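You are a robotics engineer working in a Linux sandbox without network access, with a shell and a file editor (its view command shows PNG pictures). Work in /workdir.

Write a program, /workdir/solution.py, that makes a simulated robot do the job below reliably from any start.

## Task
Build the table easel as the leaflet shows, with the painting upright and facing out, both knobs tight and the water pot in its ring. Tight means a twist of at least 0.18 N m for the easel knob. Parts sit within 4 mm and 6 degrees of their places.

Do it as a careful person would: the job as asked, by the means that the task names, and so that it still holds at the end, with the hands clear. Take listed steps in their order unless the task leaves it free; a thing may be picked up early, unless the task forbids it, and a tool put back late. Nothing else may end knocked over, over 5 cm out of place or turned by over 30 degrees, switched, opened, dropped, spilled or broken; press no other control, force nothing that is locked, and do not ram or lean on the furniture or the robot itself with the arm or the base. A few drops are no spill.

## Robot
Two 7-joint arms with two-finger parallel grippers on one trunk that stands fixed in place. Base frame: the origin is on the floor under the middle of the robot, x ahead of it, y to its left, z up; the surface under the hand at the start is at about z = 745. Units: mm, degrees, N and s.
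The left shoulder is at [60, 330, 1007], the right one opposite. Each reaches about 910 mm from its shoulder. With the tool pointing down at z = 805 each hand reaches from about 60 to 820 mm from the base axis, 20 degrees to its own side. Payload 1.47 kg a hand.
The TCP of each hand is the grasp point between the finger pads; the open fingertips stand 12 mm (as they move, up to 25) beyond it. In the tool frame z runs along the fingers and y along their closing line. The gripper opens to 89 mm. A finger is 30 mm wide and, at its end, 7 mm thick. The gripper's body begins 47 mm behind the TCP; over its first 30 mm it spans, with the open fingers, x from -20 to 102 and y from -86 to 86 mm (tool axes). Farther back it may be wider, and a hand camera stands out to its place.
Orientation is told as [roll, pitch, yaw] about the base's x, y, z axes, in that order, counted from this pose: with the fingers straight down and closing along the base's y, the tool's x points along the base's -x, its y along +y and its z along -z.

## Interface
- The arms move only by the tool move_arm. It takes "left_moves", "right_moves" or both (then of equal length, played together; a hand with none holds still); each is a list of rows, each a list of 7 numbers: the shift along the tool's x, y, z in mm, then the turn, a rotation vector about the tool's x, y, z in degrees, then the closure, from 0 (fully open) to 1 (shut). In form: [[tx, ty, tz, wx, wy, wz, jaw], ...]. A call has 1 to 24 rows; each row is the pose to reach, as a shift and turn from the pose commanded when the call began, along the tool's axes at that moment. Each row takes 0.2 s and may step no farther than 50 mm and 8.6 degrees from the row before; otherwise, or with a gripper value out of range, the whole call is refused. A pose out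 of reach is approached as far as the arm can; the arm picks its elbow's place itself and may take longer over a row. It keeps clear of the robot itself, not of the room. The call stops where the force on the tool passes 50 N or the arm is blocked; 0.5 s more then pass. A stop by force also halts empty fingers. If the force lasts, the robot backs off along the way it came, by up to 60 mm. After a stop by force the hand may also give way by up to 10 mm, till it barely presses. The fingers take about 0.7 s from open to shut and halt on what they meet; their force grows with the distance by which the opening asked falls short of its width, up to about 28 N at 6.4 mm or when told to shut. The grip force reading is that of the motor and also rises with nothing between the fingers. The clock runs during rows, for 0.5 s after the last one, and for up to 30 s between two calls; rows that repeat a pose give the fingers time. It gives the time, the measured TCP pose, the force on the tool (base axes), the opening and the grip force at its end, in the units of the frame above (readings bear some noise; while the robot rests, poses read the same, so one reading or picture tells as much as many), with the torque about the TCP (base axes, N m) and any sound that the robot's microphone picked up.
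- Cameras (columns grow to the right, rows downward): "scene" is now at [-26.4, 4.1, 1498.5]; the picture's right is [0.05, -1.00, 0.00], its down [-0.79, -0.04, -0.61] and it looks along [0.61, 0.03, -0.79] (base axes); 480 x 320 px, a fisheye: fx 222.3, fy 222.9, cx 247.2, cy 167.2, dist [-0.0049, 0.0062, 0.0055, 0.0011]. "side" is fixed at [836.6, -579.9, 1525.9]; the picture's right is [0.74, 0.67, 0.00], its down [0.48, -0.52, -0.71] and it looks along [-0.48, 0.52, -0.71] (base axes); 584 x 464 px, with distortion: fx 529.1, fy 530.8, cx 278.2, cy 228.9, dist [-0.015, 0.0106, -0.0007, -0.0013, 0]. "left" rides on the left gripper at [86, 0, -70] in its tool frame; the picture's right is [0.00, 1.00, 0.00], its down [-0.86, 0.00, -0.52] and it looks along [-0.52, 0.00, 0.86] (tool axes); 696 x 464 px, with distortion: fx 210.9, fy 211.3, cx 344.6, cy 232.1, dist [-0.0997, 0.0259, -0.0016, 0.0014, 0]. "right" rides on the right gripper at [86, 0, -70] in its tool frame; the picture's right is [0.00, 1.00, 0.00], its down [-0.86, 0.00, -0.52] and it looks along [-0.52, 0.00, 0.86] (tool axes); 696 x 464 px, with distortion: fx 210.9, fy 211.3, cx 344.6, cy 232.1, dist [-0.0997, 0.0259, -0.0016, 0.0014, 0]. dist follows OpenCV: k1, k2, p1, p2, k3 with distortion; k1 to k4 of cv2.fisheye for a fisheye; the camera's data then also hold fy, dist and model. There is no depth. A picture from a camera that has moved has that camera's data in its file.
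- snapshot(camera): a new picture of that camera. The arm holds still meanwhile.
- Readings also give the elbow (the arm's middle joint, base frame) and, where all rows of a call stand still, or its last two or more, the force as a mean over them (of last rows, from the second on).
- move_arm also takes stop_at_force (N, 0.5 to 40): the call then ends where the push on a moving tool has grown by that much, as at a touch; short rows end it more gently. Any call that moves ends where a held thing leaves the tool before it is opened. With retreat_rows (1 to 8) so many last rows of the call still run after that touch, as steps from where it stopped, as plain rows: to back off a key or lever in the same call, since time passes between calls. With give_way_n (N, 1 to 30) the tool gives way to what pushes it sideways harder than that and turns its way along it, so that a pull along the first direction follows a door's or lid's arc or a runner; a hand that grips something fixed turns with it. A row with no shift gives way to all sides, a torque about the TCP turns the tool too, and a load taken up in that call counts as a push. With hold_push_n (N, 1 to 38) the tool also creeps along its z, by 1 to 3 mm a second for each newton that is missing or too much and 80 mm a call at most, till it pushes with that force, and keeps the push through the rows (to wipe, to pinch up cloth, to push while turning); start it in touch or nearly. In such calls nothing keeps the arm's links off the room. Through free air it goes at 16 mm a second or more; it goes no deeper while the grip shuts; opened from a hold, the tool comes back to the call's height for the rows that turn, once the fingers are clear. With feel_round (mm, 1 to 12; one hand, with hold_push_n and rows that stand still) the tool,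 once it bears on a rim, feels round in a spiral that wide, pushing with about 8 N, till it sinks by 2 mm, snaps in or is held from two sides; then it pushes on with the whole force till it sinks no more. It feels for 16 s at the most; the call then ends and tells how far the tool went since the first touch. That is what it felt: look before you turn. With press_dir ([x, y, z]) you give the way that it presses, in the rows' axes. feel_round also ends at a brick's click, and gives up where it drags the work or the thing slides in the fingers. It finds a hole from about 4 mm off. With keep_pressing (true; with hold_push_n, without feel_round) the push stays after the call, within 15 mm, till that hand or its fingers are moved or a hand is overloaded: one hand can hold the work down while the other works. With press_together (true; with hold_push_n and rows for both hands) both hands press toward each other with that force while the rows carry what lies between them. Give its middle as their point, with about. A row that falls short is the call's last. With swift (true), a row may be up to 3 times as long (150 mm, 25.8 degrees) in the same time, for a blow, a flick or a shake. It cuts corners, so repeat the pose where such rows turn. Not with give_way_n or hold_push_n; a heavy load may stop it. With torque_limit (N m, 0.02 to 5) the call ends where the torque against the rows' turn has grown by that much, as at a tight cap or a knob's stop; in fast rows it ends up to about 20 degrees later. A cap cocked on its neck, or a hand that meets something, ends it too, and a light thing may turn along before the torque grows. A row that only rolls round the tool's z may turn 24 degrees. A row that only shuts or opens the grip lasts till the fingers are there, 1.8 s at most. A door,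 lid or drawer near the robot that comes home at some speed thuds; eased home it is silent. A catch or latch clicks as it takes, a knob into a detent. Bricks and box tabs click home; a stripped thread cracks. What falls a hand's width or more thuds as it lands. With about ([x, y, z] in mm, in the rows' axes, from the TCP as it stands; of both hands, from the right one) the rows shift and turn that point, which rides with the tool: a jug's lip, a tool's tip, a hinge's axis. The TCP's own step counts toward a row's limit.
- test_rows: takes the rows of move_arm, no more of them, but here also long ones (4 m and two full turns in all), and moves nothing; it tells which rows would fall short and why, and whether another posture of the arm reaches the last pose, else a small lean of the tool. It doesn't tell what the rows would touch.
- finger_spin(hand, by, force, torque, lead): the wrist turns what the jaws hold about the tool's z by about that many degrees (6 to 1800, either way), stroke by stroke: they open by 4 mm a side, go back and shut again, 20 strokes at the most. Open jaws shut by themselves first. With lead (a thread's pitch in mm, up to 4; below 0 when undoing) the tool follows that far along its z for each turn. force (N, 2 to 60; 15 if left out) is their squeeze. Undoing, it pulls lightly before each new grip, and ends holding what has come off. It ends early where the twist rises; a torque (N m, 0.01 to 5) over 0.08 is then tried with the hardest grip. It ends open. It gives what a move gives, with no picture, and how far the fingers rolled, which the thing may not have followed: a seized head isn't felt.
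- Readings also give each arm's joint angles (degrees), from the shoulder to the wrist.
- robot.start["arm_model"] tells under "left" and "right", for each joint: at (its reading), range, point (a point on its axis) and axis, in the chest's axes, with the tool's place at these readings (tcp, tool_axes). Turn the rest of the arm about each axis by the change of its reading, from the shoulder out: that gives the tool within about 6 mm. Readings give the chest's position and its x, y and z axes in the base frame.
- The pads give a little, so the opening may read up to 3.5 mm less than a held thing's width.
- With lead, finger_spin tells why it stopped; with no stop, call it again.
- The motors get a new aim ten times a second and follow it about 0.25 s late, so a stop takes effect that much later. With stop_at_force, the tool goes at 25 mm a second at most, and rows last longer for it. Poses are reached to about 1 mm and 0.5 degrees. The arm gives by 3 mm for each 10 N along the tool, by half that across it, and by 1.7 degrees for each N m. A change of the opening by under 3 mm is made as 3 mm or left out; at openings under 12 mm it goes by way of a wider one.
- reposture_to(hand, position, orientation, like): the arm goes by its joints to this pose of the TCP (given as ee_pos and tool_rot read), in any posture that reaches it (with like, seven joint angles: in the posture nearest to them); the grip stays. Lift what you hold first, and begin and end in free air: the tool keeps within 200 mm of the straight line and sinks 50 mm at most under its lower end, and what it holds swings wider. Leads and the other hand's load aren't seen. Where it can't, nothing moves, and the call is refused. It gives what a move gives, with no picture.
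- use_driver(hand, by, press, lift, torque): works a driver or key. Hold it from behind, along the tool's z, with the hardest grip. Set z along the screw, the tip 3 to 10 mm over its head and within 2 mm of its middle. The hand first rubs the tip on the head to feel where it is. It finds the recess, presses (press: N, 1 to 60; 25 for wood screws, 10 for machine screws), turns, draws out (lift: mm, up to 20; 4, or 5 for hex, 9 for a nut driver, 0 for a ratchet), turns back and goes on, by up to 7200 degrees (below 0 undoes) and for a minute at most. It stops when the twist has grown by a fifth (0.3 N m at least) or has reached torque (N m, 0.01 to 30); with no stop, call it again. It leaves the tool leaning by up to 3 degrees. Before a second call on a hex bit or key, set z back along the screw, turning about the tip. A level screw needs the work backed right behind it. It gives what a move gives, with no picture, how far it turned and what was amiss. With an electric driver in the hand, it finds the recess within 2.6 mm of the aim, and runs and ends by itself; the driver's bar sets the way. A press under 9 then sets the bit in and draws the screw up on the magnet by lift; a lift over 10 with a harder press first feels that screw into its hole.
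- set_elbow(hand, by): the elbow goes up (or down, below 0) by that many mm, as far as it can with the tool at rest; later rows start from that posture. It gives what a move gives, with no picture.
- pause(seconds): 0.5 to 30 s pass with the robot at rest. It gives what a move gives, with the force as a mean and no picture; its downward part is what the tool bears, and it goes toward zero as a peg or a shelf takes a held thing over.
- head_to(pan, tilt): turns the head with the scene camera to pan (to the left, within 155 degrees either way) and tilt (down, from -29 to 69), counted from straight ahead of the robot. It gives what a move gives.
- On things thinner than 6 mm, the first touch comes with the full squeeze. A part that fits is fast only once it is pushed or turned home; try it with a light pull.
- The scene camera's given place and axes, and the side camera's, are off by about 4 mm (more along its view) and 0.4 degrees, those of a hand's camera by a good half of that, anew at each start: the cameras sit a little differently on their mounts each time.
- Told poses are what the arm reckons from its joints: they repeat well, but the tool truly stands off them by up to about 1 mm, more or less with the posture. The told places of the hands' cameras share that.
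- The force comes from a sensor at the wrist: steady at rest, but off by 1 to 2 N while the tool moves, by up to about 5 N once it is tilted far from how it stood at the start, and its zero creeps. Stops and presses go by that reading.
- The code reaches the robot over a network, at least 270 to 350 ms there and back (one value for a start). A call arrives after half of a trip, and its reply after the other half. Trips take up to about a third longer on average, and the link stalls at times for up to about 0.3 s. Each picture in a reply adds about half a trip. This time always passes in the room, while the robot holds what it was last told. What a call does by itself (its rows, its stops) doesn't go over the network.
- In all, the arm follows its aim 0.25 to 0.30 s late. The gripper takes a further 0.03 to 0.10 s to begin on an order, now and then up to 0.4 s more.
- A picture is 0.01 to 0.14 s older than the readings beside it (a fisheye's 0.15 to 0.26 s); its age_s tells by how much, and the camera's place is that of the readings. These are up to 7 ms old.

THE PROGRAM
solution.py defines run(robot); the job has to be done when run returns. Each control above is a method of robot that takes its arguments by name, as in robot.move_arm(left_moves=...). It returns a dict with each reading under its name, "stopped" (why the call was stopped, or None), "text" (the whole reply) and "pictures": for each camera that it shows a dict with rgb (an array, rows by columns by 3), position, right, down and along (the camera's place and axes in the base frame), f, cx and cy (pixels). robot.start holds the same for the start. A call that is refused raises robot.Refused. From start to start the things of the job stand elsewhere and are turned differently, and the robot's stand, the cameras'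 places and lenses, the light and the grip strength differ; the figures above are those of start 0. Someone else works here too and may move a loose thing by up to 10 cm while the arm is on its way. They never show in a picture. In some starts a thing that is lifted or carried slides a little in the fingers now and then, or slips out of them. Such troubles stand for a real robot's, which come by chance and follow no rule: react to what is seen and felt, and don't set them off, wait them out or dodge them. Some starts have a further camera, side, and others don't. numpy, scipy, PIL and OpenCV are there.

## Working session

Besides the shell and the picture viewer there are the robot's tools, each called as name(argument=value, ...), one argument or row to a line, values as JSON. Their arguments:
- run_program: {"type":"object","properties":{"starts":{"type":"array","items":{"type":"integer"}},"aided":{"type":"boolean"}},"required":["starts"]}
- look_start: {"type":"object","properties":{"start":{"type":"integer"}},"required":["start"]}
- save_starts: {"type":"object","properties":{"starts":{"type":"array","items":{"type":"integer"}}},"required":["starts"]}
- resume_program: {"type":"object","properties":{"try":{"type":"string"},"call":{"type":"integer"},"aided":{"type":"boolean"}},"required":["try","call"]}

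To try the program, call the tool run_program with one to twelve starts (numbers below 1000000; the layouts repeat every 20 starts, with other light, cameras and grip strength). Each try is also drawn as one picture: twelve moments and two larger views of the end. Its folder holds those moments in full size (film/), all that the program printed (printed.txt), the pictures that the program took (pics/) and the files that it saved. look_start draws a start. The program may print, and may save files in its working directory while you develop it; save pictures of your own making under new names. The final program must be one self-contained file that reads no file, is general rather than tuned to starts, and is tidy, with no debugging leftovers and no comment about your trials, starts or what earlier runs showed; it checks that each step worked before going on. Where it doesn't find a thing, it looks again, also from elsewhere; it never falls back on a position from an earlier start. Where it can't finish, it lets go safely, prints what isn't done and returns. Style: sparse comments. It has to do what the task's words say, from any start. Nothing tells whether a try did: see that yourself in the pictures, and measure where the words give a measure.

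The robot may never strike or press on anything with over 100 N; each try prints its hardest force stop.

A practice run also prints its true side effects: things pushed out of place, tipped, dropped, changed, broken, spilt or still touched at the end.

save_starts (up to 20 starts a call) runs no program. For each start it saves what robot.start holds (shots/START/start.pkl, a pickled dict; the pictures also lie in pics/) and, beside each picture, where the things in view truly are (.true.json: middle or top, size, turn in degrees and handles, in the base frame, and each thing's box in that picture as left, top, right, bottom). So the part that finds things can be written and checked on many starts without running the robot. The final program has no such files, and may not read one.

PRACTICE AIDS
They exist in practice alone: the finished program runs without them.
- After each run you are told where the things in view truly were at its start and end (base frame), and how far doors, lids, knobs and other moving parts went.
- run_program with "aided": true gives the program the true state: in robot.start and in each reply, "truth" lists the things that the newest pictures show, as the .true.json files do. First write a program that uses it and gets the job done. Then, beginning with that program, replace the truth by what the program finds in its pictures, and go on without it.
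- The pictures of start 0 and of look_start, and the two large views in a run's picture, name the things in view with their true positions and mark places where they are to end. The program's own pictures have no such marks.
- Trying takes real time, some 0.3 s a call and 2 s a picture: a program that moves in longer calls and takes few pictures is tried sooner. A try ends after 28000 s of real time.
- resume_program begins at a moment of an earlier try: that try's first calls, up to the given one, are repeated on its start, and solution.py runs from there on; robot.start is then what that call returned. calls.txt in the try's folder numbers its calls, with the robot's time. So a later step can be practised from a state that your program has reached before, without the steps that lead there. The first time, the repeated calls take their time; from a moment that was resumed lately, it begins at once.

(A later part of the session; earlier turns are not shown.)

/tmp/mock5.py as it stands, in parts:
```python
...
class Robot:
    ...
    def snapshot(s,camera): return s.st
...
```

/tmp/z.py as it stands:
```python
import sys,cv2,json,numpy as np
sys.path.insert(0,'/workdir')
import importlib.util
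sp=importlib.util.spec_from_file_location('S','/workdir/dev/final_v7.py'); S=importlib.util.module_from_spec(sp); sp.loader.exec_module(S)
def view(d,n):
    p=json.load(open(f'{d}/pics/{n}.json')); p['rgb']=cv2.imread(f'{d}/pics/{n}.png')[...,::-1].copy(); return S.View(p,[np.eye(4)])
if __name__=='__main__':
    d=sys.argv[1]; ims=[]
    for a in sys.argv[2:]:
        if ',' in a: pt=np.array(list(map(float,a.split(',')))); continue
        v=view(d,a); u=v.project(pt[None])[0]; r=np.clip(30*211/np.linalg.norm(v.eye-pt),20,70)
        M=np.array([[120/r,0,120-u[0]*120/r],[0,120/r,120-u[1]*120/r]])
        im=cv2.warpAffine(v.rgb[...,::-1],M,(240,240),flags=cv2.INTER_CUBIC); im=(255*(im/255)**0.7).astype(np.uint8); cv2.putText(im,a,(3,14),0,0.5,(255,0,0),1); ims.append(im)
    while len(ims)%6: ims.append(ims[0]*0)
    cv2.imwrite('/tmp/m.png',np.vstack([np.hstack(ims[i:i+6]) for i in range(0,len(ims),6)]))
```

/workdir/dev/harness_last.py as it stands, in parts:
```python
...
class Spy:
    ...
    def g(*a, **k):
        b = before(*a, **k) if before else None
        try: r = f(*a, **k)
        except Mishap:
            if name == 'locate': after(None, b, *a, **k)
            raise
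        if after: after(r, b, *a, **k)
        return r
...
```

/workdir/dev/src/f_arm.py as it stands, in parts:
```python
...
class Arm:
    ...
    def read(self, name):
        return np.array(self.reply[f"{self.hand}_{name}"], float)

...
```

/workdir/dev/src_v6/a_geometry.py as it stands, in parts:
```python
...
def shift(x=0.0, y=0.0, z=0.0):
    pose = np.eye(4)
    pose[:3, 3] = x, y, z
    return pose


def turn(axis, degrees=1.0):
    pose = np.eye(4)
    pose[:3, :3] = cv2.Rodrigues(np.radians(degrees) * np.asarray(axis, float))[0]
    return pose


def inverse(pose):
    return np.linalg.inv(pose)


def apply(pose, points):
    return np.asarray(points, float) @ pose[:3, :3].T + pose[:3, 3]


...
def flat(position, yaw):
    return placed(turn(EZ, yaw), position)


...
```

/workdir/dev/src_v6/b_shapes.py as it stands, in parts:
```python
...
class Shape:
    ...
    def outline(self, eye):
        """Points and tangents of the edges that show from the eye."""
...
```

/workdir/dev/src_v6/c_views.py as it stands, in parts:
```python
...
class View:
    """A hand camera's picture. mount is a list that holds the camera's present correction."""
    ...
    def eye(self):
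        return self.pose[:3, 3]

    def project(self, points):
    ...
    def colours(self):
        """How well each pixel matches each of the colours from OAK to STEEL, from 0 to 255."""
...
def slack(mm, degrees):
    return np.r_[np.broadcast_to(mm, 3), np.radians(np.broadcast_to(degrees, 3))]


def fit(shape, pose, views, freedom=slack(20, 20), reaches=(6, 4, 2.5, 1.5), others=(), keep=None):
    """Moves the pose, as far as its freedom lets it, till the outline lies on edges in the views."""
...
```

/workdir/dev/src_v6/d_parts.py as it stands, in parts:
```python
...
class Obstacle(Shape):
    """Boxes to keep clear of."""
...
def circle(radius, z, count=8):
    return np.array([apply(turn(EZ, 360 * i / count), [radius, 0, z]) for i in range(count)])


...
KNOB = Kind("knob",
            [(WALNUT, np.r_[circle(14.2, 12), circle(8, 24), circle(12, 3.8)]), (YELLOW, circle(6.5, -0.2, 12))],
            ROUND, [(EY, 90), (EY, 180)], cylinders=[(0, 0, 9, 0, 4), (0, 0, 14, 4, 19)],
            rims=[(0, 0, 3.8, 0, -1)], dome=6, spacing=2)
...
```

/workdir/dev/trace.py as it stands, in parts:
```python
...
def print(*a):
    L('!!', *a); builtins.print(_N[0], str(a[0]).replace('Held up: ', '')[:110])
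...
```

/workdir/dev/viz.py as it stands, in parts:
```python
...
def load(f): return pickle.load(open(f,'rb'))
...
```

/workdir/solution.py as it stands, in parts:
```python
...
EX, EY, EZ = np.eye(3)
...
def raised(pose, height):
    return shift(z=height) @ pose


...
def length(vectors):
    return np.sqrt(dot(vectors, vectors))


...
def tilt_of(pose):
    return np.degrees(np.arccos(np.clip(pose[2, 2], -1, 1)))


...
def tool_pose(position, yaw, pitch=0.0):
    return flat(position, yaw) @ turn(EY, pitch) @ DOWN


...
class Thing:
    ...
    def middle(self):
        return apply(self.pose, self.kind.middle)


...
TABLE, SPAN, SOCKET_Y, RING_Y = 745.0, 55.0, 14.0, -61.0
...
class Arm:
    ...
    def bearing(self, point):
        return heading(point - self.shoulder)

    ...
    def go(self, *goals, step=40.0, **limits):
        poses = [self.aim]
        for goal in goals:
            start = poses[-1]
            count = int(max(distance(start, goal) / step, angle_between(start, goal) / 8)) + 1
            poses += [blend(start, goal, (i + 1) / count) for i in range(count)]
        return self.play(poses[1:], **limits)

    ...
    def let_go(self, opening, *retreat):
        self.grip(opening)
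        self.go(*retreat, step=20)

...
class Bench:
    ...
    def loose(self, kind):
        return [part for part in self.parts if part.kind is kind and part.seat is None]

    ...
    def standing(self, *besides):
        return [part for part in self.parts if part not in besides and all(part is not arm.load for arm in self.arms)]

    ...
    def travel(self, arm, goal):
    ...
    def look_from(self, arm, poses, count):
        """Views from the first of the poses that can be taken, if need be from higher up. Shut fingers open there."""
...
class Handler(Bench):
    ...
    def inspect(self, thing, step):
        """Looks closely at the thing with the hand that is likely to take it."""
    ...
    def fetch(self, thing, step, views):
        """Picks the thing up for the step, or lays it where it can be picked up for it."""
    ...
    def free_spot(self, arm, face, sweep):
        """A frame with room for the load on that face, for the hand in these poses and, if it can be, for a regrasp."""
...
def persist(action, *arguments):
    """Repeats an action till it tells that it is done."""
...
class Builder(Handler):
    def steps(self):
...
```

```bash
cd /workdir && ls shots | tr '\n' ' '; echo; f=$(ls shots/*/pics/*scene*.true.json | head -1); python3 -c "
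import json,sys
t=json.load(open('$f')); print(json.dumps(t)[:900])"; python3 - <<'EOF'
import json,glob,collections,os
c=collections.Counter()
for d in sorted(glob.glob('/workdir/shots/*'),key=lambda s:int(os.path.basename(s))):
    seen={}
    for f in glob.glob(d+'/pics/*.true.json'):
        t=json.load(open(f)); t=t if isinstance(t,list) else t.get('things',t)
        for u in t: seen[(u['name'],tuple(round(x) for x in u['centre']))]=u
    odd=[(k,u.get('tilt'),u.get('yaw')) for k,u in seen.items() if u.get('tilt',0)>8 and 'leaflet' not in k[0]]
    if odd: print(os.path.basename(d),odd)
EOF
```

```text
0 1 10 11 12 13 14 15 16 17 18 19 2 3 4 5 6 7 8 9 
{"time_s": 0.0, "things": [{"name": "easel base", "centre": [444.0, -14.0, 759.0], "size": [142.0, 178.0, 28.0], "yaw": 176.0, "tilt": 0, "foot_top_z": [745.0, 773.0], "box": [232, 171, 282, 209]}, {"name": "easel upright", "centre": [525.0, 290.0, 872.0], "size": [15.0, 15.0, 238.0], "yaw": -90.0, "tilt": 0, "foot_top_z": [753.0, 991.0], "box": [172, 129, 188, 168]}, {"name": "riser block", "centre": [524.0, 339.0, 764.0], "size": [32.0, 32.0, 22.0], "yaw": -116.0, "tilt": 0, "foot_top_z": [753.0, 775.0], "box": [170, 163, 180, 173]}, {"name": "easel upright", "centre": [525.0, 220.0, 872.0], "size": [15.0, 15.0, 238.0], "yaw": -90.0, "tilt": 0, "foot_top_z": [753.0, 991.0], "box": [193, 134, 205, 170]}, {"name": "riser block", "centre": [500.0, 145.0, 764.0], "size": [32.0, 32.0, 22.0], "yaw": -39.0, "tilt": 0, "foot_top_z": [753.0, 775.0], "box": [213, 170, 224, 181]}, {"name": "canva
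2 [(('easel knob', (329, -427, 757)), 180, 77.0)]
3 [(('riser block', (505, 410, 761)), 14, 23.0), (('easel knob', (704, -255, 757)), 180, 155.0)]
5 [(('riser block', (599, 303, 761)), 17, -80.0)]
6 [(('riser block', (550, 355, 762)), 23, 85.0)]
8 [(('riser block', (565, 300, 761)), 18, 76.0)]
10 [(('riser block', (465, 474, 760)), 17, 83.0), (('easel knob', (221, -243, 757)), 180, -89.0)]
13 [(('riser block', (367, 480, 761)), 14, -150.0), (('clamp bar', (440, -256, 770)), 12, -127.0)]
16 [(('easel knob', (460, -451, 759)), 86, -159.0)]
```

save_starts(
  starts=[376],
)

```text
shots/376: start.pkl, pics/000_scene.true.json, pics/000_right.true.json, pics/000_left.true.json, pics/000_side.true.json
```

```bash
cd /workdir && python3 - <<'EOF'
import json,glob
seen=set()
for s in (376,2,0):
  for f in glob.glob(f'/workdir/shots/{s}/pics/*.true.json'):
    for u in json.load(open(f))['things']:
        if ('knob' in u['name'] or 'pot' in u['name']) and (s,str(u['centre'])) not in seen: seen.add((s,str(u['centre']))); print(s,u)
EOF
for d in runs/*; do s=${d##*start}; if [[ $s =~ ^[0-9]+$ ]] && (( s % 20 == 16 )); then echo "$d: $(tr '\n' '|' < $d/printed.txt | cut -c1-260)"; fi; done
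cat > /tmp/k2.py <<'EOF'
import sys; sys.path.insert(0,'/tmp')
from z import *
np.set_printoptions(suppress=True,precision=2,linewidth=200)
d='runs/047_start376'
names=['022_right','025_right','030_right','409_right','412_right','415_right']
vs=[view(d,n) for n in names]; mid=np.array([460.5,-451,758.5])
p=S.flat(mid,-82)@S.turn(S.EY,86)@S.shift(*-S.KNOB.middle)
q=S.fit(S.KNOB,p,vs[3:],S.slack(3,[1,1,1]),(4,2.5,1.5))
def crop(v,img,pt,r,n=240):
    u=v.project(pt[None])[0]; M=np.array([[n/2/r,0,n/2-u[0]*n/2/r],[0,n/2/r,n/2-u[1]*n/2/r]])
    return cv2.warpAffine(img,M,(n,n),flags=cv2.INTER_CUBIC),M
rows=[[],[],[]]
for v in vs:
    r=26*211/np.linalg.norm(v.eye-mid)*1.2
    im,M=crop(v,v.rgb[...,::-1].copy(),mid,r); rows[0].append(im.copy())
    pts=S.KNOB.outline(S.apply(S.inverse(q),v.eye))[0]
    for u in v.project(S.apply(q,pts)): cv2.circle(im,tuple(np.int32(M@[*u,1])),1,(0,255,0),-1)
    rows[1].append(im)
    rows[2].append(crop(v,np.ascontiguousarray(v.colours[...,[S.OAK,S.YELLOW,S.WALNUT]]),mid,r)[0])
cv2.imwrite('/tmp/m.png',np.vstack([np.hstack(r) for r in rows])); print(S.apply(q,S.KNOB.middle),q[:3,2])
EOF
python3 /tmp/k2.py
```

```text
376 {'name': 'blue water pot', 'centre': [326.0, -237.0, 771.0], 'size': [34.0, 34.0, 36.0], 'yaw': 24.0, 'tilt': 0, 'foot_top_z': [753.0, 789.0], 'box': [217, 263, 233, 281]}
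376 {'name': 'easel knob', 'centre': [644.0, -346.0, 757.0], 'size': [28.0, 28.0, 25.0], 'yaw': -143.0, 'tilt': 0, 'foot_top_z': [745.0, 770.0], 'box': [320, 382, 333, 395]}
376 {'name': 'easel knob', 'centre': [460.0, -451.0, 759.0], 'size': [28.0, 28.0, 25.0], 'yaw': -159.0, 'tilt': 86, 'foot_top_z': [740.0, 777.0], 'box': [222, 382, 236, 396]}
2 {'name': 'blue water pot', 'centre': [322.0, -204.0, 771.0], 'size': [34.0, 34.0, 36.0], 'yaw': 132.0, 'tilt': 0, 'foot_top_z': [753.0, 789.0], 'box': [135, 237, 158, 257]}
2 {'name': 'easel knob', 'centre': [489.0, -417.0, 757.0], 'size': [28.0, 28.0, 25.0], 'yaw': 159.0, 'tilt': 0, 'foot_top_z': [745.0, 770.0], 'box': [148, 389, 165, 406]}
2 {'name': 'easel knob', 'centre': [329.0, -427.0, 757.0], 'size': [28.0, 28.0, 25.0], 'yaw': 77.0, 'tilt': 180, 'foot_top_z': [745.0, 770.0], 'box': [72, 344, 90, 360]}
0 {'name': 'blue water pot', 'centre': [367.0, -207.0, 771.0], 'size': [34.0, 34.0, 36.0], 'yaw': 101.0, 'tilt': 0, 'foot_top_z': [753.0, 789.0], 'box': [216, 281, 236, 308]}
0 {'name': 'easel knob', 'centre': [489.0, -377.0, 765.0], 'size': [28.0, 28.0, 25.0], 'yaw': -10.0, 'tilt': 0, 'foot_top_z': [753.0, 778.0], 'box': [191, 394, 211, 415]}
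0 {'name': 'easel knob', 'centre': [272.0, -422.0, 757.0], 'size': [28.0, 28.0, 25.0], 'yaw': -166.0, 'tilt': 0, 'foot_top_z': [745.0, 770.0], 'box': [87, 335, 106, 354]}
runs/013_start16: 27.631166079 2 /workdir/runs/013_start16|
runs/015_start16: EXC Mishap('the upright sticks above its seat')|steps 1|
runs/016_start36: 505 The easel is built.|steps 11|
runs/023_start96: 59 the upright slipped out of the fingers.|295 the knob slipped out of the fingers.|302 the knob is no longer where it was.|327 the knob is no longer where it was.|361 the knob slipped out of the fingers.|368 the knob is no longer where it was.|395 the knob ha
runs/028_start116: 222 the clamp bar slipped out of the fingers.|558 The easel is built.|steps 11|
runs/040_start336: Held up: there is no free way for the left hand.|Held up: the clamp bar slipped out of the fingers.|A knob is tightened with 0.30 N m.|Held up: the knob does not go in.|Held up: the knob does not go in.|A knob is tightened with 0.26 N m.|The easel is built.|
runs/045_start336: 1 there is no free way for the left hand.|143 the fingers missed the riser.|233 BIAS painting -25|243 BIAS painting -4.0|254 the painting is not seen on its seat.|287 BIAS clamp bar 10|293 the fingers missed the clamp bar.|329 BIAS head rail -17|335 the finger
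runs/047_start376: A knob is tightened with 0.27 N m.|Held up: the knob does not go in.|Held up: the knob does not go in.|Held up: the knob is no longer where it was.|Held up: the knob is no longer where it was.|Held up: the knob does not go in.|Held up: the knob does not go in.
[ 460.51 -450.68  755.17] [ 0.14 -0.99  0.07]
```

View /tmp/m.png

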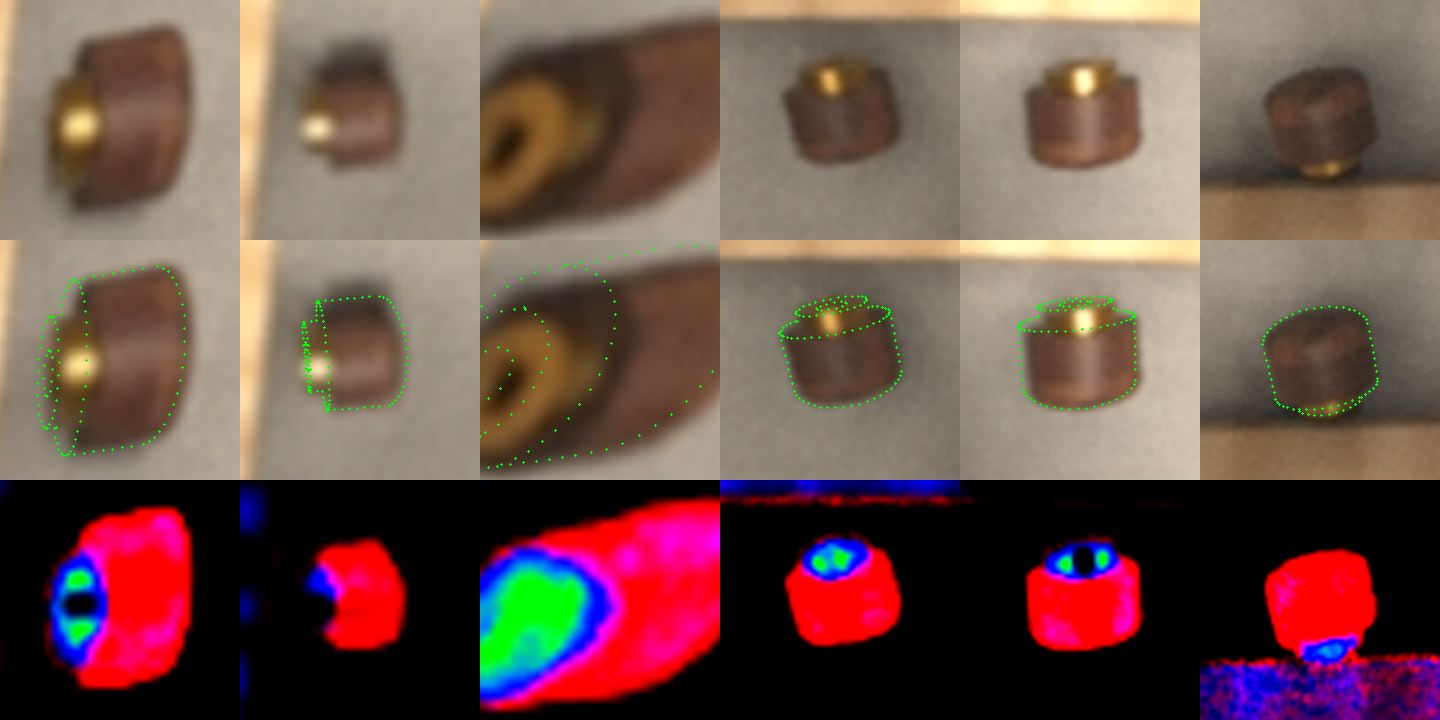

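```bash
cd /workdir && cat dev/src/*.py | cmp - dev/final_v7.py && cp -r dev/src dev/src_v7 && cat > dev/collect.py <<'EOF'


import pickle
def run(robot):
    cv2.setNumThreads(1)
    b = Builder(robot); persist(b.survey); data = []
    def truth(arm, near):
        r = robot.snapshot(camera=arm.hand)
        c = [u for u in r.get('truth', []) if 'knob' in u['name']]
        return min(c, key=lambda u: length(np.array(u['centre']) - near)) if c else None
    def ring(arm, mid, knob):
        views = []
        for roll in (-120, -60, 0, 60, 120):
            top = tool_pose(mid + 165 * EZ, arm.bearing(mid) + 180 + roll)
            for off in ((0, 50), (-30, -50)) + (((-70, 0),) if roll in (-60, 60) else ()):
                try: views += b.look_from(arm, [top @ shift(*off)], 1)
                except Mishap: pass
        t = truth(arm, mid)
        data.append(dict(truth=t, others=[(p.kind.name if isinstance(p.kind, Kind) else p.kind.hull, p.pose) for p in b.standing(knob)],
             views=[dict(pose=v.pose, rgb=cv2.imencode('.png', v.rgb)[1], focal=v.focal, centre=v.centre, dist=v.dist, blockers=[(s.hull, p, m) for s, p, m in v.blockers]) for v in views]))
        print(t and (t['centre'], t['tilt'])); pickle.dump(data, open('knobs.pkl', 'wb'))
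    step = [s for s in b.steps() if s.kind is KNOB][0]
    knobs = b.loose(KNOB)
    for knob in knobs:
        ring(b.arms[int(knob.middle[1] < 0)], knob.middle, knob)
    knob = min(knobs, key=lambda k: tilt_of(k.pose))
    try:
        b.fetch(knob, step, b.inspect(knob, step))
        arm = [a for a in b.arms if a.load][0]
        seed = int(abs(robot.start['left_ee_pos'][0]) * 10); g = np.random.default_rng(seed)
        b.spots = [s for s in b.spots if s[2] > TABLE + 4] if g.random() < 0.7 else b.spots
        spot = b.free_spot(arm, 0, [tool_pose(25 * EZ, 0, 58)])
        b.travel(arm, spot @ tool_pose(80 * EZ, 0, 0))
        arm.go(spot @ tool_pose(50 * EZ, 0, 66)); arm.go(spot @ tool_pose(24 * EZ, 0, 66), step=4, stop_at_force=4)
        arm.let_go(60, raised(arm.aim @ shift(z=-50), 30))
        b.look_from(arm, [tool_pose(spot[:3, 3] + 185 * EZ, arm.bearing(spot[:3, 3]) + 180)], 1)
        t = truth(arm, spot[:3, 3]); knob.pose = shift(*t['centre']) @ shift(z=-12)
        ring(arm, knob.middle, knob)
    except Exception as e: print('EXC', repr(e))
EOF
cat dev/final_v7.py dev/collect.py > solution.py && python3 -m py_compile solution.py
```

```text
(no output)
```

run_program(
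  starts=[376,336,16,56,22,43,70,85,104,127],
  aided=true,
)

```text
start 376: the program ran to its end; ended at 292 s after 125 calls; force stops 0; side effects: none; picture: runs/049_start376/film.png
truly, at the start (base frame, mm): easel base middle [460.0, -89.0, 759.0], turned -92.0 degrees; easel upright middle [575.0, 240.0, 872.0], turned -90.0 degrees; riser block middle [528.0, 334.0, 756.0], turned 38.0 degrees; easel upright middle [575.0, 170.0, 872.0], turned -90.0 degrees; riser block middle [484.0, 108.0, 764.0], turned -5.0 degrees; canvas ledge middle [422.0, 170.0, 765.0], turned -90.0 degrees; flower painting middle [570.0, -310.0, 813.0], turned -90.0 degrees; clamp bar middle [481.0, -310.0, 773.0], turned -90.0 degrees; head rail middle [340.0, 170.0, 766.0], turned -90.0 degrees; blue water pot middle [326.0, -237.0, 771.0], turned 24.0 degrees; easel knob middle [644.0, -346.0, 757.0], turned -143.0 degrees; easel knob middle [460.0, -451.0, 759.0], turned -159.0 degrees; easel parts board middle [460.0, 170.0, 761.0], turned -90.0 degrees; easel leaflet middle [773.0, -57.0, 878.0], turned -87.0 degrees; easel fittings board middle [460.0, -310.0, 758.0], turned -90.0 degrees
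truly, at the end (base frame, mm): easel base middle [460.0, -89.0, 759.0], turned -92.0 degrees; easel upright middle [575.0, 240.0, 872.0], turned -90.0 degrees; riser block middle [528.0, 334.0, 756.0], turned 38.0 degrees; easel upright middle [575.0, 170.0, 872.0], turned -90.0 degrees; riser block middle [484.0, 108.0, 764.0], turned -5.0 degrees; canvas ledge middle [422.0, 170.0, 765.0], turned -90.0 degrees; flower painting middle [570.0, -310.0, 813.0], turned -90.0 degrees; clamp bar middle [481.0, -310.0, 773.0], turned -90.0 degrees; head rail middle [340.0, 170.0, 766.0], turned -90.0 degrees; blue water pot middle [326.0, -237.0, 771.0], turned 24.0 degrees; easel knob middle [644.0, -346.0, 757.0], turned -143.0 degrees; easel knob middle [398.0, -268.0, 765.0], turned 72.0 degrees; easel fittings board middle [460.0, -310.0, 758.0], turned -90.0 degrees; yellow t-shirt middle [605.0, -636.0, 773.0], its own corners (two of the hem, then the upper outer ends) [[542.0, -618.0, 747.0], [571.0, -705.0, 747.0], [601.0, -732.0, 746.0], [561.0, -553.0, 746.0]], the middle of its top edge [705.0, -657.0, 747.0], 20% lying open
([644.0, -346.0, 757.0], 0)
([460.0, -451.0, 759.0], 86)
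EXC IndexError('list index out of range')

start 336: the program ran to its end; ended at 243 s after 111 calls; force stops 0; side effects: none; picture: runs/049_start336/film.png
truly, at the start (base frame, mm): easel base middle [460.0, -89.0, 759.0], turned -92.0 degrees; easel upright middle [575.0, 240.0, 872.0], turned -90.0 degrees; riser block middle [528.0, 334.0, 756.0], turned 38.0 degrees; easel upright middle [575.0, 170.0, 872.0], turned -90.0 degrees; riser block middle [484.0, 108.0, 764.0], turned -5.0 degrees; canvas ledge middle [422.0, 170.0, 765.0], turned -90.0 degrees; flower painting middle [570.0, -310.0, 813.0], turned -90.0 degrees; clamp bar middle [481.0, -310.0, 773.0], turned -90.0 degrees; head rail middle [340.0, 170.0, 766.0], turned -90.0 degrees; blue water pot middle [326.0, -237.0, 771.0], turned 24.0 degrees; easel knob middle [644.0, -346.0, 757.0], turned -143.0 degrees; easel knob middle [460.0, -451.0, 759.0], turned -159.0 degrees; easel parts board middle [460.0, 170.0, 761.0], turned -90.0 degrees; easel fittings board middle [460.0, -310.0, 758.0], turned -90.0 degrees; easel leaflet middle [773.0, -57.0, 878.0], turned -87.0 degrees; yellow t-shirt middle [605.0, -636.0, 773.0], its own corners (two of the hem, then the upper outer ends) [[542.0, -618.0, 747.0], [571.0, -705.0, 747.0], [601.0, -732.0, 746.0], [561.0, -553.0, 746.0]], the middle of its top edge [705.0, -657.0, 747.0], 20% lying open
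truly, at the end (base frame, mm): easel base middle [460.0, -89.0, 759.0], turned -92.0 degrees; easel upright middle [575.0, 240.0, 872.0], turned -90.0 degrees; riser block middle [528.0, 334.0, 756.0], turned 38.0 degrees; easel upright middle [575.0, 170.0, 872.0], turned -90.0 degrees; riser block middle [484.0, 108.0, 764.0], turned -5.0 degrees; canvas ledge middle [422.0, 170.0, 765.0], turned -90.0 degrees; flower painting middle [570.0, -310.0, 813.0], turned -90.0 degrees; clamp bar middle [481.0, -310.0, 773.0], turned -90.0 degrees; head rail middle [340.0, 170.0, 766.0], turned -90.0 degrees; blue water pot middle [326.0, -237.0, 771.0], turned 24.0 degrees; easel knob middle [639.0, -488.0, 759.0], turned -175.0 degrees; easel knob middle [460.0, -451.0, 759.0], turned -159.0 degrees; easel fittings board middle [460.0, -310.0, 758.0], turned -90.0 degrees; yellow t-shirt middle [605.0, -636.0, 773.0], its own corners (two of the hem, then the upper outer ends) [[542.0, -618.0, 747.0], [571.0, -705.0, 747.0], [601.0, -732.0, 746.0], [561.0, -553.0, 746.0]], the middle of its top edge [705.0, -657.0, 747.0], 20% lying open; easel leaflet middle [773.0, -57.0, 878.0], turned -87.0 degrees
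Held up: there is no free way for the left hand.
([644.0, -346.0, 757.0], 0)
([460.0, -451.0, 759.0], 86)
EXC Mishap('the knob slipped out of the fingers')

start 16: the program ran to its end; ended at 304 s after 144 calls; force stops 0; side effects: none; picture: runs/049_start16/film.png
truly, at the start (base frame, mm): easel base middle [460.0, -89.0, 759.0], turned -92.0 degrees; easel upright middle [575.0, 240.0, 872.0], turned -90.0 degrees; riser block middle [528.0, 334.0, 756.0], turned 38.0 degrees; easel upright middle [575.0, 170.0, 872.0], turned -90.0 degrees; riser block middle [484.0, 108.0, 764.0], turned -5.0 degrees; canvas ledge middle [422.0, 170.0, 765.0], turned -90.0 degrees; flower painting middle [570.0, -310.0, 813.0], turned -90.0 degrees; clamp bar middle [481.0, -310.0, 773.0], turned -90.0 degrees; head rail middle [340.0, 170.0, 766.0], turned -90.0 degrees; blue water pot middle [326.0, -237.0, 771.0], turned 24.0 degrees; easel knob middle [644.0, -346.0, 757.0], turned -143.0 degrees; easel knob middle [460.0, -451.0, 759.0], turned -159.0 degrees; easel fittings board middle [460.0, -310.0, 758.0], turned -90.0 degrees; easel parts board middle [460.0, 170.0, 761.0], turned -90.0 degrees
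truly, at the end (base frame, mm): easel base middle [460.0, -89.0, 759.0], turned -92.0 degrees; easel upright middle [575.0, 240.0, 872.0], turned -90.0 degrees; riser block middle [528.0, 334.0, 756.0], turned 38.0 degrees; easel upright middle [575.0, 170.0, 872.0], turned -90.0 degrees; riser block middle [484.0, 108.0, 764.0], turned -5.0 degrees; canvas ledge middle [422.0, 170.0, 765.0], turned -90.0 degrees; flower painting middle [570.0, -310.0, 813.0], turned -90.0 degrees; clamp bar middle [481.0, -310.0, 773.0], turned -90.0 degrees; head rail middle [340.0, 170.0, 766.0], turned -90.0 degrees; blue water pot middle [326.0, -237.0, 771.0], turned 24.0 degrees; easel knob middle [392.0, -256.0, 767.0], turned 1.0 degrees; easel knob middle [460.0, -451.0, 759.0], turned -159.0 degrees; easel fittings board middle [460.0, -310.0, 758.0], turned -90.0 degrees; yellow t-shirt middle [605.0, -636.0, 773.0], its own corners (two of the hem, then the upper outer ends) [[542.0, -618.0, 747.0], [571.0, -705.0, 747.0], [601.0, -732.0, 746.0], [561.0, -553.0, 746.0]], the middle of its top edge [705.0, -657.0, 747.0], 20% lying open
([644.0, -346.0, 757.0], 0)
([460.0, -451.0, 759.0], 86)
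([392.0, -256.0, 767.0], 88)

start 56: the program ran to its end; ended at 331 s after 146 calls; force stops 0; side effects: none; picture: runs/049_start56/film.png
truly, at the start (base frame, mm): easel base middle [460.0, -89.0, 759.0], turned -92.0 degrees; easel upright middle [575.0, 240.0, 872.0], turned -90.0 degrees; riser block middle [528.0, 334.0, 756.0], turned 38.0 degrees; easel upright middle [575.0, 170.0, 872.0], turned -90.0 degrees; riser block middle [484.0, 108.0, 764.0], turned -5.0 degrees; canvas ledge middle [422.0, 170.0, 765.0], turned -90.0 degrees; flower painting middle [570.0, -310.0, 813.0], turned -90.0 degrees; clamp bar middle [481.0, -310.0, 773.0], turned -90.0 degrees; head rail middle [340.0, 170.0, 766.0], turned -90.0 degrees; blue water pot middle [326.0, -237.0, 771.0], turned 23.0 degrees; easel knob middle [644.0, -346.0, 757.0], turned -143.0 degrees; easel knob middle [460.0, -452.0, 759.0], turned -159.0 degrees; easel fittings board middle [460.0, -310.0, 758.0], turned -90.0 degrees; easel parts board middle [460.0, 170.0, 761.0], turned -90.0 degrees; yellow t-shirt middle [605.0, -636.0, 773.0], its own corners (two of the hem, then the upper outer ends) [[542.0, -618.0, 747.0], [571.0, -705.0, 747.0], [601.0, -732.0, 746.0], [561.0, -554.0, 746.0]], the middle of its top edge [705.0, -657.0, 747.0], 20% lying open
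truly, at the end (base frame, mm): easel base middle [460.0, -89.0, 759.0], turned -92.0 degrees; easel upright middle [575.0, 240.0, 872.0], turned -90.0 degrees; riser block middle [528.0, 334.0, 756.0], turned 38.0 degrees; easel upright middle [575.0, 170.0, 872.0], turned -90.0 degrees; riser block middle [484.0, 108.0, 764.0], turned -5.0 degrees; canvas ledge middle [422.0, 170.0, 765.0], turned -90.0 degrees; flower painting middle [570.0, -310.0, 813.0], turned -90.0 degrees; clamp bar middle [481.0, -310.0, 773.0], turned -90.0 degrees; head rail middle [340.0, 170.0, 766.0], turned -90.0 degrees; blue water pot middle [326.0, -237.0, 771.0], turned 23.0 degrees; easel knob middle [644.0, -346.0, 757.0], turned -143.0 degrees; easel knob middle [401.0, -255.0, 765.0], turned 75.0 degrees; easel fittings board middle [460.0, -310.0, 758.0], turned -90.0 degrees; yellow t-shirt middle [605.0, -636.0, 773.0], its own corners (two of the hem, then the upper outer ends) [[542.0, -618.0, 747.0], [571.0, -705.0, 747.0], [601.0, -732.0, 746.0], [561.0, -554.0, 746.0]], the middle of its top edge [705.0, -657.0, 747.0], 20% lying open
([644.0, -346.0, 757.0], 0)
([460.0, -452.0, 759.0], 86)
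([401.0, -255.0, 765.0], 0)

start 22: the program ran to its end; ended at 290 s after 141 calls; force stops 0; side effects: none; picture: runs/049_start22/film.png
truly, at the start (base frame, mm): easel base middle [456.0, -10.0, 759.0], turned 82.0 degrees; easel upright middle [575.0, 290.0, 872.0], turned -90.0 degrees; riser block middle [482.0, 300.0, 764.0], turned 89.0 degrees; easel upright middle [575.0, 220.0, 872.0], turned -90.0 degrees; riser block middle [485.0, 209.0, 764.0], turned 16.0 degrees; canvas ledge middle [422.0, 220.0, 765.0], turned -90.0 degrees; flower painting middle [570.0, -260.0, 813.0], turned -90.0 degrees; clamp bar middle [425.0, -333.0, 767.0], turned -90.0 degrees; head rail middle [340.0, 220.0, 766.0], turned -90.0 degrees; blue water pot middle [322.0, -204.0, 771.0], turned 132.0 degrees; easel knob middle [489.0, -417.0, 757.0], turned 159.0 degrees; easel knob middle [329.0, -427.0, 757.0], turned 77.0 degrees; easel fittings board middle [460.0, -260.0, 758.0], turned -90.0 degrees; easel parts board middle [460.0, 220.0, 761.0], turned -90.0 degrees
truly, at the end (base frame, mm): easel base middle [456.0, -10.0, 759.0], turned 82.0 degrees; easel upright middle [575.0, 290.0, 872.0], turned -90.0 degrees; riser block middle [482.0, 300.0, 764.0], turned 89.0 degrees; easel upright middle [575.0, 220.0, 872.0], turned -90.0 degrees; riser block middle [485.0, 209.0, 764.0], turned 16.0 degrees; canvas ledge middle [422.0, 220.0, 765.0], turned -90.0 degrees; flower painting middle [571.0, -262.0, 813.0], turned -90.0 degrees; clamp bar middle [425.0, -334.0, 767.0], turned -90.0 degrees; head rail middle [340.0, 220.0, 766.0], turned -90.0 degrees; blue water pot middle [322.0, -204.0, 771.0], turned 132.0 degrees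; easel knob middle [496.0, 145.0, 767.0], turned 28.0 degrees; easel knob middle [329.0, -427.0, 757.0], turned 77.0 degrees; easel parts board middle [460.0, 220.0, 761.0], turned -90.0 degrees; easel leaflet middle [798.0, -7.0, 878.0], turned -72.0 degrees; easel fittings board middle [460.0, -261.0, 758.0], turned -90.0 degrees
([489.0, -417.0, 757.0], 0)
([329.0, -427.0, 757.0], 180)
([496.0, 145.0, 767.0], 86)

start 43: the program ran to its end; ended at 301 s after 142 calls; force stops 0; side effects: none; picture: runs/049_start43/film.png
truly, at the start (base frame, mm): easel base middle [531.0, 23.0, 759.0], turned -99.0 degrees; easel upright middle [621.0, 335.0, 872.0], turned -95.0 degrees; riser block middle [505.0, 409.0, 761.0], turned 23.0 degrees; easel upright middle [616.0, 265.0, 872.0], turned -95.0 degrees; riser block middle [571.0, 262.0, 764.0], turned -163.0 degrees; canvas ledge middle [463.0, 278.0, 765.0], turned -95.0 degrees; flower painting middle [626.0, -206.0, 813.0], turned -90.0 degrees; clamp bar middle [537.0, -206.0, 773.0], turned -90.0 degrees; head rail middle [381.0, 285.0, 766.0], turned -95.0 degrees; blue water pot middle [459.0, -199.0, 771.0], turned -96.0 degrees; easel knob middle [704.0, -255.0, 757.0], turned 155.0 degrees; easel knob middle [387.0, -256.0, 765.0], turned -109.0 degrees; easel parts board middle [501.0, 275.0, 761.0], turned -95.0 degrees; easel fittings board middle [516.0, -206.0, 758.0], turned -90.0 degrees
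truly, at the end (base frame, mm): easel base middle [531.0, 23.0, 759.0], turned -99.0 degrees; easel upright middle [621.0, 335.0, 872.0], turned -95.0 degrees; riser block middle [505.0, 409.0, 761.0], turned 23.0 degrees; easel upright middle [616.0, 265.0, 872.0], turned -95.0 degrees; riser block middle [571.0, 262.0, 764.0], turned -163.0 degrees; canvas ledge middle [463.0, 278.0, 765.0], turned -95.0 degrees; flower painting middle [626.0, -206.0, 813.0], turned -90.0 degrees; clamp bar middle [537.0, -206.0, 773.0], turned -90.0 degrees; head rail middle [381.0, 285.0, 766.0], turned -95.0 degrees; blue water pot middle [459.0, -199.0, 771.0], turned -96.0 degrees; easel knob middle [704.0, -255.0, 757.0], turned 155.0 degrees; easel knob middle [464.0, -133.0, 767.0], turned 30.0 degrees; easel fittings board middle [516.0, -206.0, 758.0], turned -90.0 degrees; easel leaflet middle [813.0, 37.0, 878.0], turned -86.0 degrees; yellow t-shirt middle [655.0, -536.0, 773.0], its own corners (two of the hem, then the upper outer ends) [[592.0, -518.0, 747.0], [621.0, -605.0, 747.0], [651.0, -632.0, 746.0], [611.0, -454.0, 746.0]], the middle of its top edge [755.0, -557.0, 747.0], 20% lying open
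([387.0, -256.0, 765.0], 0)
([704.0, -255.0, 757.0], 180)
([464.0, -133.0, 767.0], 90)

start 70: the program ran to its end; ended at 327 s after 153 calls; force stops 0; side effects: none; picture: runs/049_start70/film.png
truly, at the start (base frame, mm): easel base middle [428.0, 86.0, 759.0], turned 119.0 degrees; easel upright middle [532.0, 406.0, 872.0], turned -94.0 degrees; riser block middle [465.0, 474.0, 760.0], turned 83.0 degrees; easel upright middle [527.0, 336.0, 872.0], turned -94.0 degrees; riser block middle [512.0, 283.0, 764.0], turned -7.0 degrees; canvas ledge middle [374.0, 347.0, 765.0], turned -94.0 degrees; flower painting middle [520.0, -160.0, 813.0], turned -90.0 degrees; clamp bar middle [431.0, -160.0, 773.0], turned -90.0 degrees; head rail middle [292.0, 353.0, 766.0], turned -94.0 degrees; blue water pot middle [355.0, -137.0, 771.0], turned 48.0 degrees; easel knob middle [377.0, -309.0, 757.0], turned 68.0 degrees; easel knob middle [221.0, -243.0, 757.0], turned -89.0 degrees; easel fittings board middle [410.0, -160.0, 758.0], turned -90.0 degrees; easel parts board middle [412.0, 344.0, 761.0], turned -94.0 degrees; easel leaflet middle [736.0, 160.0, 878.0], turned -86.0 degrees
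truly, at the end (base frame, mm): easel base middle [428.0, 86.0, 759.0], turned 119.0 degrees; easel upright middle [532.0, 406.0, 872.0], turned -94.0 degrees; riser block middle [465.0, 474.0, 760.0], turned 83.0 degrees; easel upright middle [527.0, 336.0, 872.0], turned -94.0 degrees; riser block middle [512.0, 283.0, 764.0], turned -7.0 degrees; canvas ledge middle [374.0, 347.0, 765.0], turned -94.0 degrees; flower painting middle [520.0, -160.0, 813.0], turned -90.0 degrees; clamp bar middle [431.0, -160.0, 773.0], turned -90.0 degrees; head rail middle [292.0, 353.0, 766.0], turned -94.0 degrees; blue water pot middle [355.0, -137.0, 771.0], turned 48.0 degrees; easel knob middle [354.0, -92.0, 767.0], turned -147.0 degrees; easel knob middle [221.0, -243.0, 757.0], turned -89.0 degrees; easel fittings board middle [410.0, -160.0, 758.0], turned -90.0 degrees; easel parts board middle [412.0, 344.0, 761.0], turned -94.0 degrees; yellow t-shirt middle [555.0, -486.0, 773.0], its own corners (two of the hem, then the upper outer ends) [[492.0, -468.0, 747.0], [521.0, -555.0, 747.0], [551.0, -582.0, 746.0], [511.0, -404.0, 746.0]], the middle of its top edge [655.0, -507.0, 747.0], 20% lying open
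([377.0, -309.0, 757.0], 0)
([221.0, -243.0, 757.0], 180)
([354.0, -92.0, 767.0], 86)

start 85: the program ran to its end; ended at 304 s after 144 calls; force stops 0; side effects: none; picture: runs/049_start85/film.png
truly, at the start (base frame, mm): easel base middle [526.0, -74.0, 759.0], turned -96.0 degrees; easel upright middle [625.0, 240.0, 872.0], turned -90.0 degrees; riser block middle [599.0, 303.0, 761.0], turned -80.0 degrees; easel upright middle [625.0, 170.0, 872.0], turned -90.0 degrees; riser block middle [555.0, 150.0, 764.0], turned -90.0 degrees; canvas ledge middle [472.0, 170.0, 765.0], turned -90.0 degrees; flower painting middle [629.0, -305.0, 813.0], turned -90.0 degrees; clamp bar middle [540.0, -305.0, 773.0], turned -90.0 degrees; head rail middle [390.0, 170.0, 766.0], turned -90.0 degrees; blue water pot middle [475.0, -261.0, 771.0], turned 101.0 degrees; easel knob middle [336.0, -373.0, 757.0], turned 178.0 degrees; easel knob middle [560.0, -456.0, 757.0], turned -173.0 degrees; easel fittings board middle [519.0, -306.0, 758.0], turned -90.0 degrees; easel parts board middle [510.0, 170.0, 761.0], turned -90.0 degrees
truly, at the end (base frame, mm): easel base middle [526.0, -74.0, 759.0], turned -96.0 degrees; easel upright middle [625.0, 240.0, 872.0], turned -90.0 degrees; riser block middle [599.0, 303.0, 761.0], turned -80.0 degrees; easel upright middle [625.0, 170.0, 872.0], turned -90.0 degrees; riser block middle [555.0, 150.0, 764.0], turned -90.0 degrees; canvas ledge middle [472.0, 170.0, 765.0], turned -90.0 degrees; flower painting middle [629.0, -305.0, 813.0], turned -90.0 degrees; clamp bar middle [540.0, -305.0, 773.0], turned -90.0 degrees; head rail middle [390.0, 170.0, 766.0], turned -90.0 degrees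; blue water pot middle [475.0, -261.0, 771.0], turned 101.0 degrees; easel knob middle [336.0, -373.0, 757.0], turned 178.0 degrees; easel knob middle [445.0, -295.0, 767.0], turned 13.0 degrees; easel fittings board middle [519.0, -306.0, 758.0], turned -90.0 degrees; yellow t-shirt middle [655.0, -636.0, 773.0], its own corners (two of the hem, then the upper outer ends) [[592.0, -618.0, 747.0], [621.0, -705.0, 747.0], [651.0, -732.0, 746.0], [611.0, -553.0, 746.0]], the middle of its top edge [755.0, -657.0, 747.0], 20% lying open
([560.0, -456.0, 757.0], 0)
([336.0, -373.0, 757.0], 0)
([445.0, -295.0, 767.0], 86)

start 104: the program ran to its end; ended at 293 s after 145 calls; force stops 0; side effects: none; picture: runs/049_start104/film.png
truly, at the start (base frame, mm): easel base middle [446.0, 12.0, 759.0], turned -105.0 degrees; easel upright middle [618.0, 368.0, 872.0], turned -88.0 degrees; riser block middle [534.0, 327.0, 764.0], turned 97.0 degrees; easel upright middle [620.0, 298.0, 872.0], turned -88.0 degrees; riser block middle [614.0, 249.0, 764.0], turned 82.0 degrees; canvas ledge middle [467.0, 293.0, 765.0], turned -88.0 degrees; flower painting middle [648.0, -252.0, 813.0], turned -89.0 degrees; clamp bar middle [559.0, -253.0, 773.0], turned -89.0 degrees; head rail middle [385.0, 290.0, 766.0], turned -88.0 degrees; blue water pot middle [496.0, -190.0, 771.0], turned 93.0 degrees; easel knob middle [408.0, -272.0, 765.0], turned 137.0 degrees; easel knob middle [345.0, -312.0, 757.0], turned -103.0 degrees; easel fittings board middle [538.0, -253.0, 758.0], turned -89.0 degrees; easel parts board middle [505.0, 294.0, 761.0], turned -88.0 degrees
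truly, at the end (base frame, mm): easel base middle [446.0, 12.0, 759.0], turned -105.0 degrees; easel upright middle [618.0, 368.0, 872.0], turned -88.0 degrees; riser block middle [534.0, 327.0, 764.0], turned 97.0 degrees; easel upright middle [620.0, 298.0, 872.0], turned -88.0 degrees; riser block middle [614.0, 249.0, 764.0], turned 82.0 degrees; canvas ledge middle [467.0, 293.0, 765.0], turned -88.0 degrees; flower painting middle [648.0, -252.0, 813.0], turned -89.0 degrees; clamp bar middle [559.0, -253.0, 773.0], turned -89.0 degrees; head rail middle [385.0, 290.0, 766.0], turned -88.0 degrees; blue water pot middle [496.0, -190.0, 771.0], turned 93.0 degrees; easel knob middle [408.0, -272.0, 765.0], turned 137.0 degrees; easel knob middle [464.0, -263.0, 765.0], turned -101.0 degrees; easel fittings board middle [538.0, -253.0, 758.0], turned -89.0 degrees; yellow t-shirt middle [655.0, -536.0, 773.0], its own corners (two of the hem, then the upper outer ends) [[592.0, -518.0, 747.0], [621.0, -605.0, 747.0], [651.0, -632.0, 746.0], [611.0, -453.0, 746.0]], the middle of its top edge [755.0, -557.0, 747.0], 20% lying open
([408.0, -272.0, 765.0], 0)
([345.0, -312.0, 757.0], 0)
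([464.0, -263.0, 765.0], 180)

start 127: the program ran to its end; ended at 232 s after 111 calls; force stops 0; side effects: none; picture: runs/049_start127/film.png
truly, at the start (base frame, mm): easel base middle [556.0, -26.0, 759.0], turned -77.0 degrees; easel upright middle [675.0, 290.0, 872.0], turned -90.0 degrees; riser block middle [676.0, 386.0, 756.0], turned 33.0 degrees; easel upright middle [675.0, 220.0, 872.0], turned -90.0 degrees; riser block middle [683.0, 162.0, 764.0], turned 33.0 degrees; canvas ledge middle [544.0, 295.0, 765.0], turned -90.0 degrees; flower painting middle [670.0, -260.0, 813.0], turned -90.0 degrees; clamp bar middle [581.0, -260.0, 773.0], turned -90.0 degrees; head rail middle [440.0, 220.0, 766.0], turned -90.0 degrees; blue water pot middle [448.0, -207.0, 771.0], turned -148.0 degrees; easel knob middle [516.0, -321.0, 765.0], turned -117.0 degrees; easel knob middle [494.0, -422.0, 757.0], turned 52.0 degrees; easel parts board middle [560.0, 220.0, 761.0], turned -90.0 degrees; easel fittings board middle [560.0, -260.0, 758.0], turned -90.0 degrees
truly, at the end (base frame, mm): easel base middle [556.0, -26.0, 759.0], turned -77.0 degrees; easel upright middle [675.0, 290.0, 872.0], turned -90.0 degrees; riser block middle [676.0, 386.0, 756.0], turned 33.0 degrees; easel upright middle [675.0, 220.0, 872.0], turned -90.0 degrees; riser block middle [683.0, 162.0, 764.0], turned 33.0 degrees; canvas ledge middle [544.0, 295.0, 765.0], turned -90.0 degrees; flower painting middle [670.0, -260.0, 813.0], turned -90.0 degrees; clamp bar middle [581.0, -260.0, 773.0], turned -90.0 degrees; head rail middle [440.0, 220.0, 766.0], turned -90.0 degrees; blue water pot middle [448.0, -207.0, 771.0], turned -148.0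 degrees; easel knob middle [516.0, -321.0, 765.0], turned -117.0 degrees; easel knob middle [551.0, -2.0, 763.0], turned 68.0 degrees; easel parts board middle [560.0, 220.0, 761.0], turned -90.0 degrees; easel fittings board middle [560.0, -260.0, 758.0], turned -90.0 degrees; easel leaflet middle [888.0, -36.0, 878.0], turned -91.0 degrees
([516.0, -321.0, 765.0], 0)
([494.0, -422.0, 757.0], 0)
EXC Mishap('the knob slipped out of the fingers')
```

```bash
cd /workdir && cp dev/final_v7.py solution.py && ls runs/048_*/knobs.pkl
```

```text
ls: cannot access 'runs/048_*/knobs.pkl': No such file or directory
```

```bash
cd /workdir && nproc && cat > dev/kb2.py <<'EOF'
import sys,glob,pickle,cv2,numpy as np,types,os
from multiprocessing import Pool
np.set_printoptions(suppress=True,precision=2,linewidth=200)
def module(src):
    S=types.ModuleType('S'); exec(''.join(open(f).read() for f in sorted(glob.glob(f'/workdir/dev/{src}/*.py'))),S.__dict__); return S
def load(S):
    cases=[]
    kinds={k.name:k for k in S.__dict__.values() if isinstance(k,S.Kind)}
    for f in sorted(glob.glob('/workdir/runs/*/knobs.pkl')):
        for c in pickle.load(open(f,'rb')):
            vs=[]
            for q in c['views']:
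                p=q['pose']; v=S.View(dict(rgb=cv2.imdecode(q['rgb'],1),position=p[:3,3],right=p[:3,0],down=p[:3,1],along=p[:3,2],f=q['focal'][0],fy=q['focal'][1],cx=q['centre'][0],cy=q['centre'][1],dist=q['dist']),[np.eye(4)])
                v.blockers=[(S.Obstacle(h),p,m) for h,p,m in q['blockers']]; vs.append(v)
            cases.append(dict(name=f.split('/')[-2][4:],mid=np.array(c['truth']['centre']),tilt=c['truth']['tilt'],yaw=c['truth']['yaw'],views=vs,
                              others=[(kinds[k] if isinstance(k,str) else S.Obstacle(k),p) for k,p in c['others']]))
    return cases
def crop(v,img,pt,n=160,R=26):
    r=R*211/np.linalg.norm(v.eye-pt); u=v.project(pt[None])[0]; M=np.array([[n/2/r,0,n/2-u[0]*n/2/r],[0,n/2/r,n/2-u[1]*n/2/r]])
    return cv2.warpAffine(np.ascontiguousarray(img),M,(n,n),flags=cv2.INTER_CUBIC),M
EOF
cat > /tmp/k3.py <<'EOF'
import sys; sys.path.insert(0,'/workdir/dev')
from kb2 import *
S=module('src'); C=load(S); rows=[]
for i,c in enumerate(C):
    print(i,c['name'],c['mid'],c['tilt'],c['yaw'],len(c['views']))
    if 60<c['tilt']<120:
        vs=c['views'][::2]
        rows.append(np.hstack([crop(v,v.rgb[...,::-1],c['mid'],110)[0] for v in vs]+[crop(v,v.colours[...,[S.OAK,S.YELLOW,S.WALNUT]],c['mid'],110)[0] for v in vs]))
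cv2.imwrite('/tmp/m.png',np.vstack(rows))
EOF
python3 /tmp/k3.py
```

```text
2
0 start104 [ 408. -272.  765.] 0 137.0 12
1 start104 [ 345. -312.  757.] 0 -103.0 12
2 start104 [ 464. -263.  765.] 180 -101.0 12
3 start127 [ 516. -321.  765.] 0 -117.0 12
4 start127 [ 494. -422.  757.] 0 52.0 12
5 start16 [ 644. -346.  757.] 0 -143.0 12
6 start16 [ 460. -451.  759.] 86 -159.0 12
7 start16 [ 392. -256.  767.] 88 1.0 12
8 start22 [ 489. -417.  757.] 0 159.0 12
9 start22 [ 329. -427.  757.] 180 77.0 12
10 start22 [496. 145. 767.] 86 28.0 12
11 start336 [ 644. -346.  757.] 0 -143.0 12
12 start336 [ 460. -451.  759.] 86 -159.0 12
13 start376 [ 644. -346.  757.] 0 -143.0 12
14 start376 [ 460. -451.  759.] 86 -159.0 12
15 start43 [ 387. -256.  765.] 0 -109.0 12
16 start43 [ 704. -255.  757.] 180 155.0 12
17 start43 [ 464. -133.  767.] 90 30.0 12
18 start56 [ 644. -346.  757.] 0 -143.0 12
19 start56 [ 460. -452.  759.] 86 -159.0 12
20 start56 [ 401. -255.  765.] 0 75.0 12
21 start70 [ 377. -309.  757.] 0 68.0 12
22 start70 [ 221. -243.  757.] 180 -89.0 12
23 start70 [354. -92. 767.] 86 -147.0 12
24 start85 [ 560. -456.  757.] 0 -173.0 12
25 start85 [ 336. -373.  757.] 0 178.0 12
26 start85 [ 445. -295.  767.] 86 13.0 12
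```

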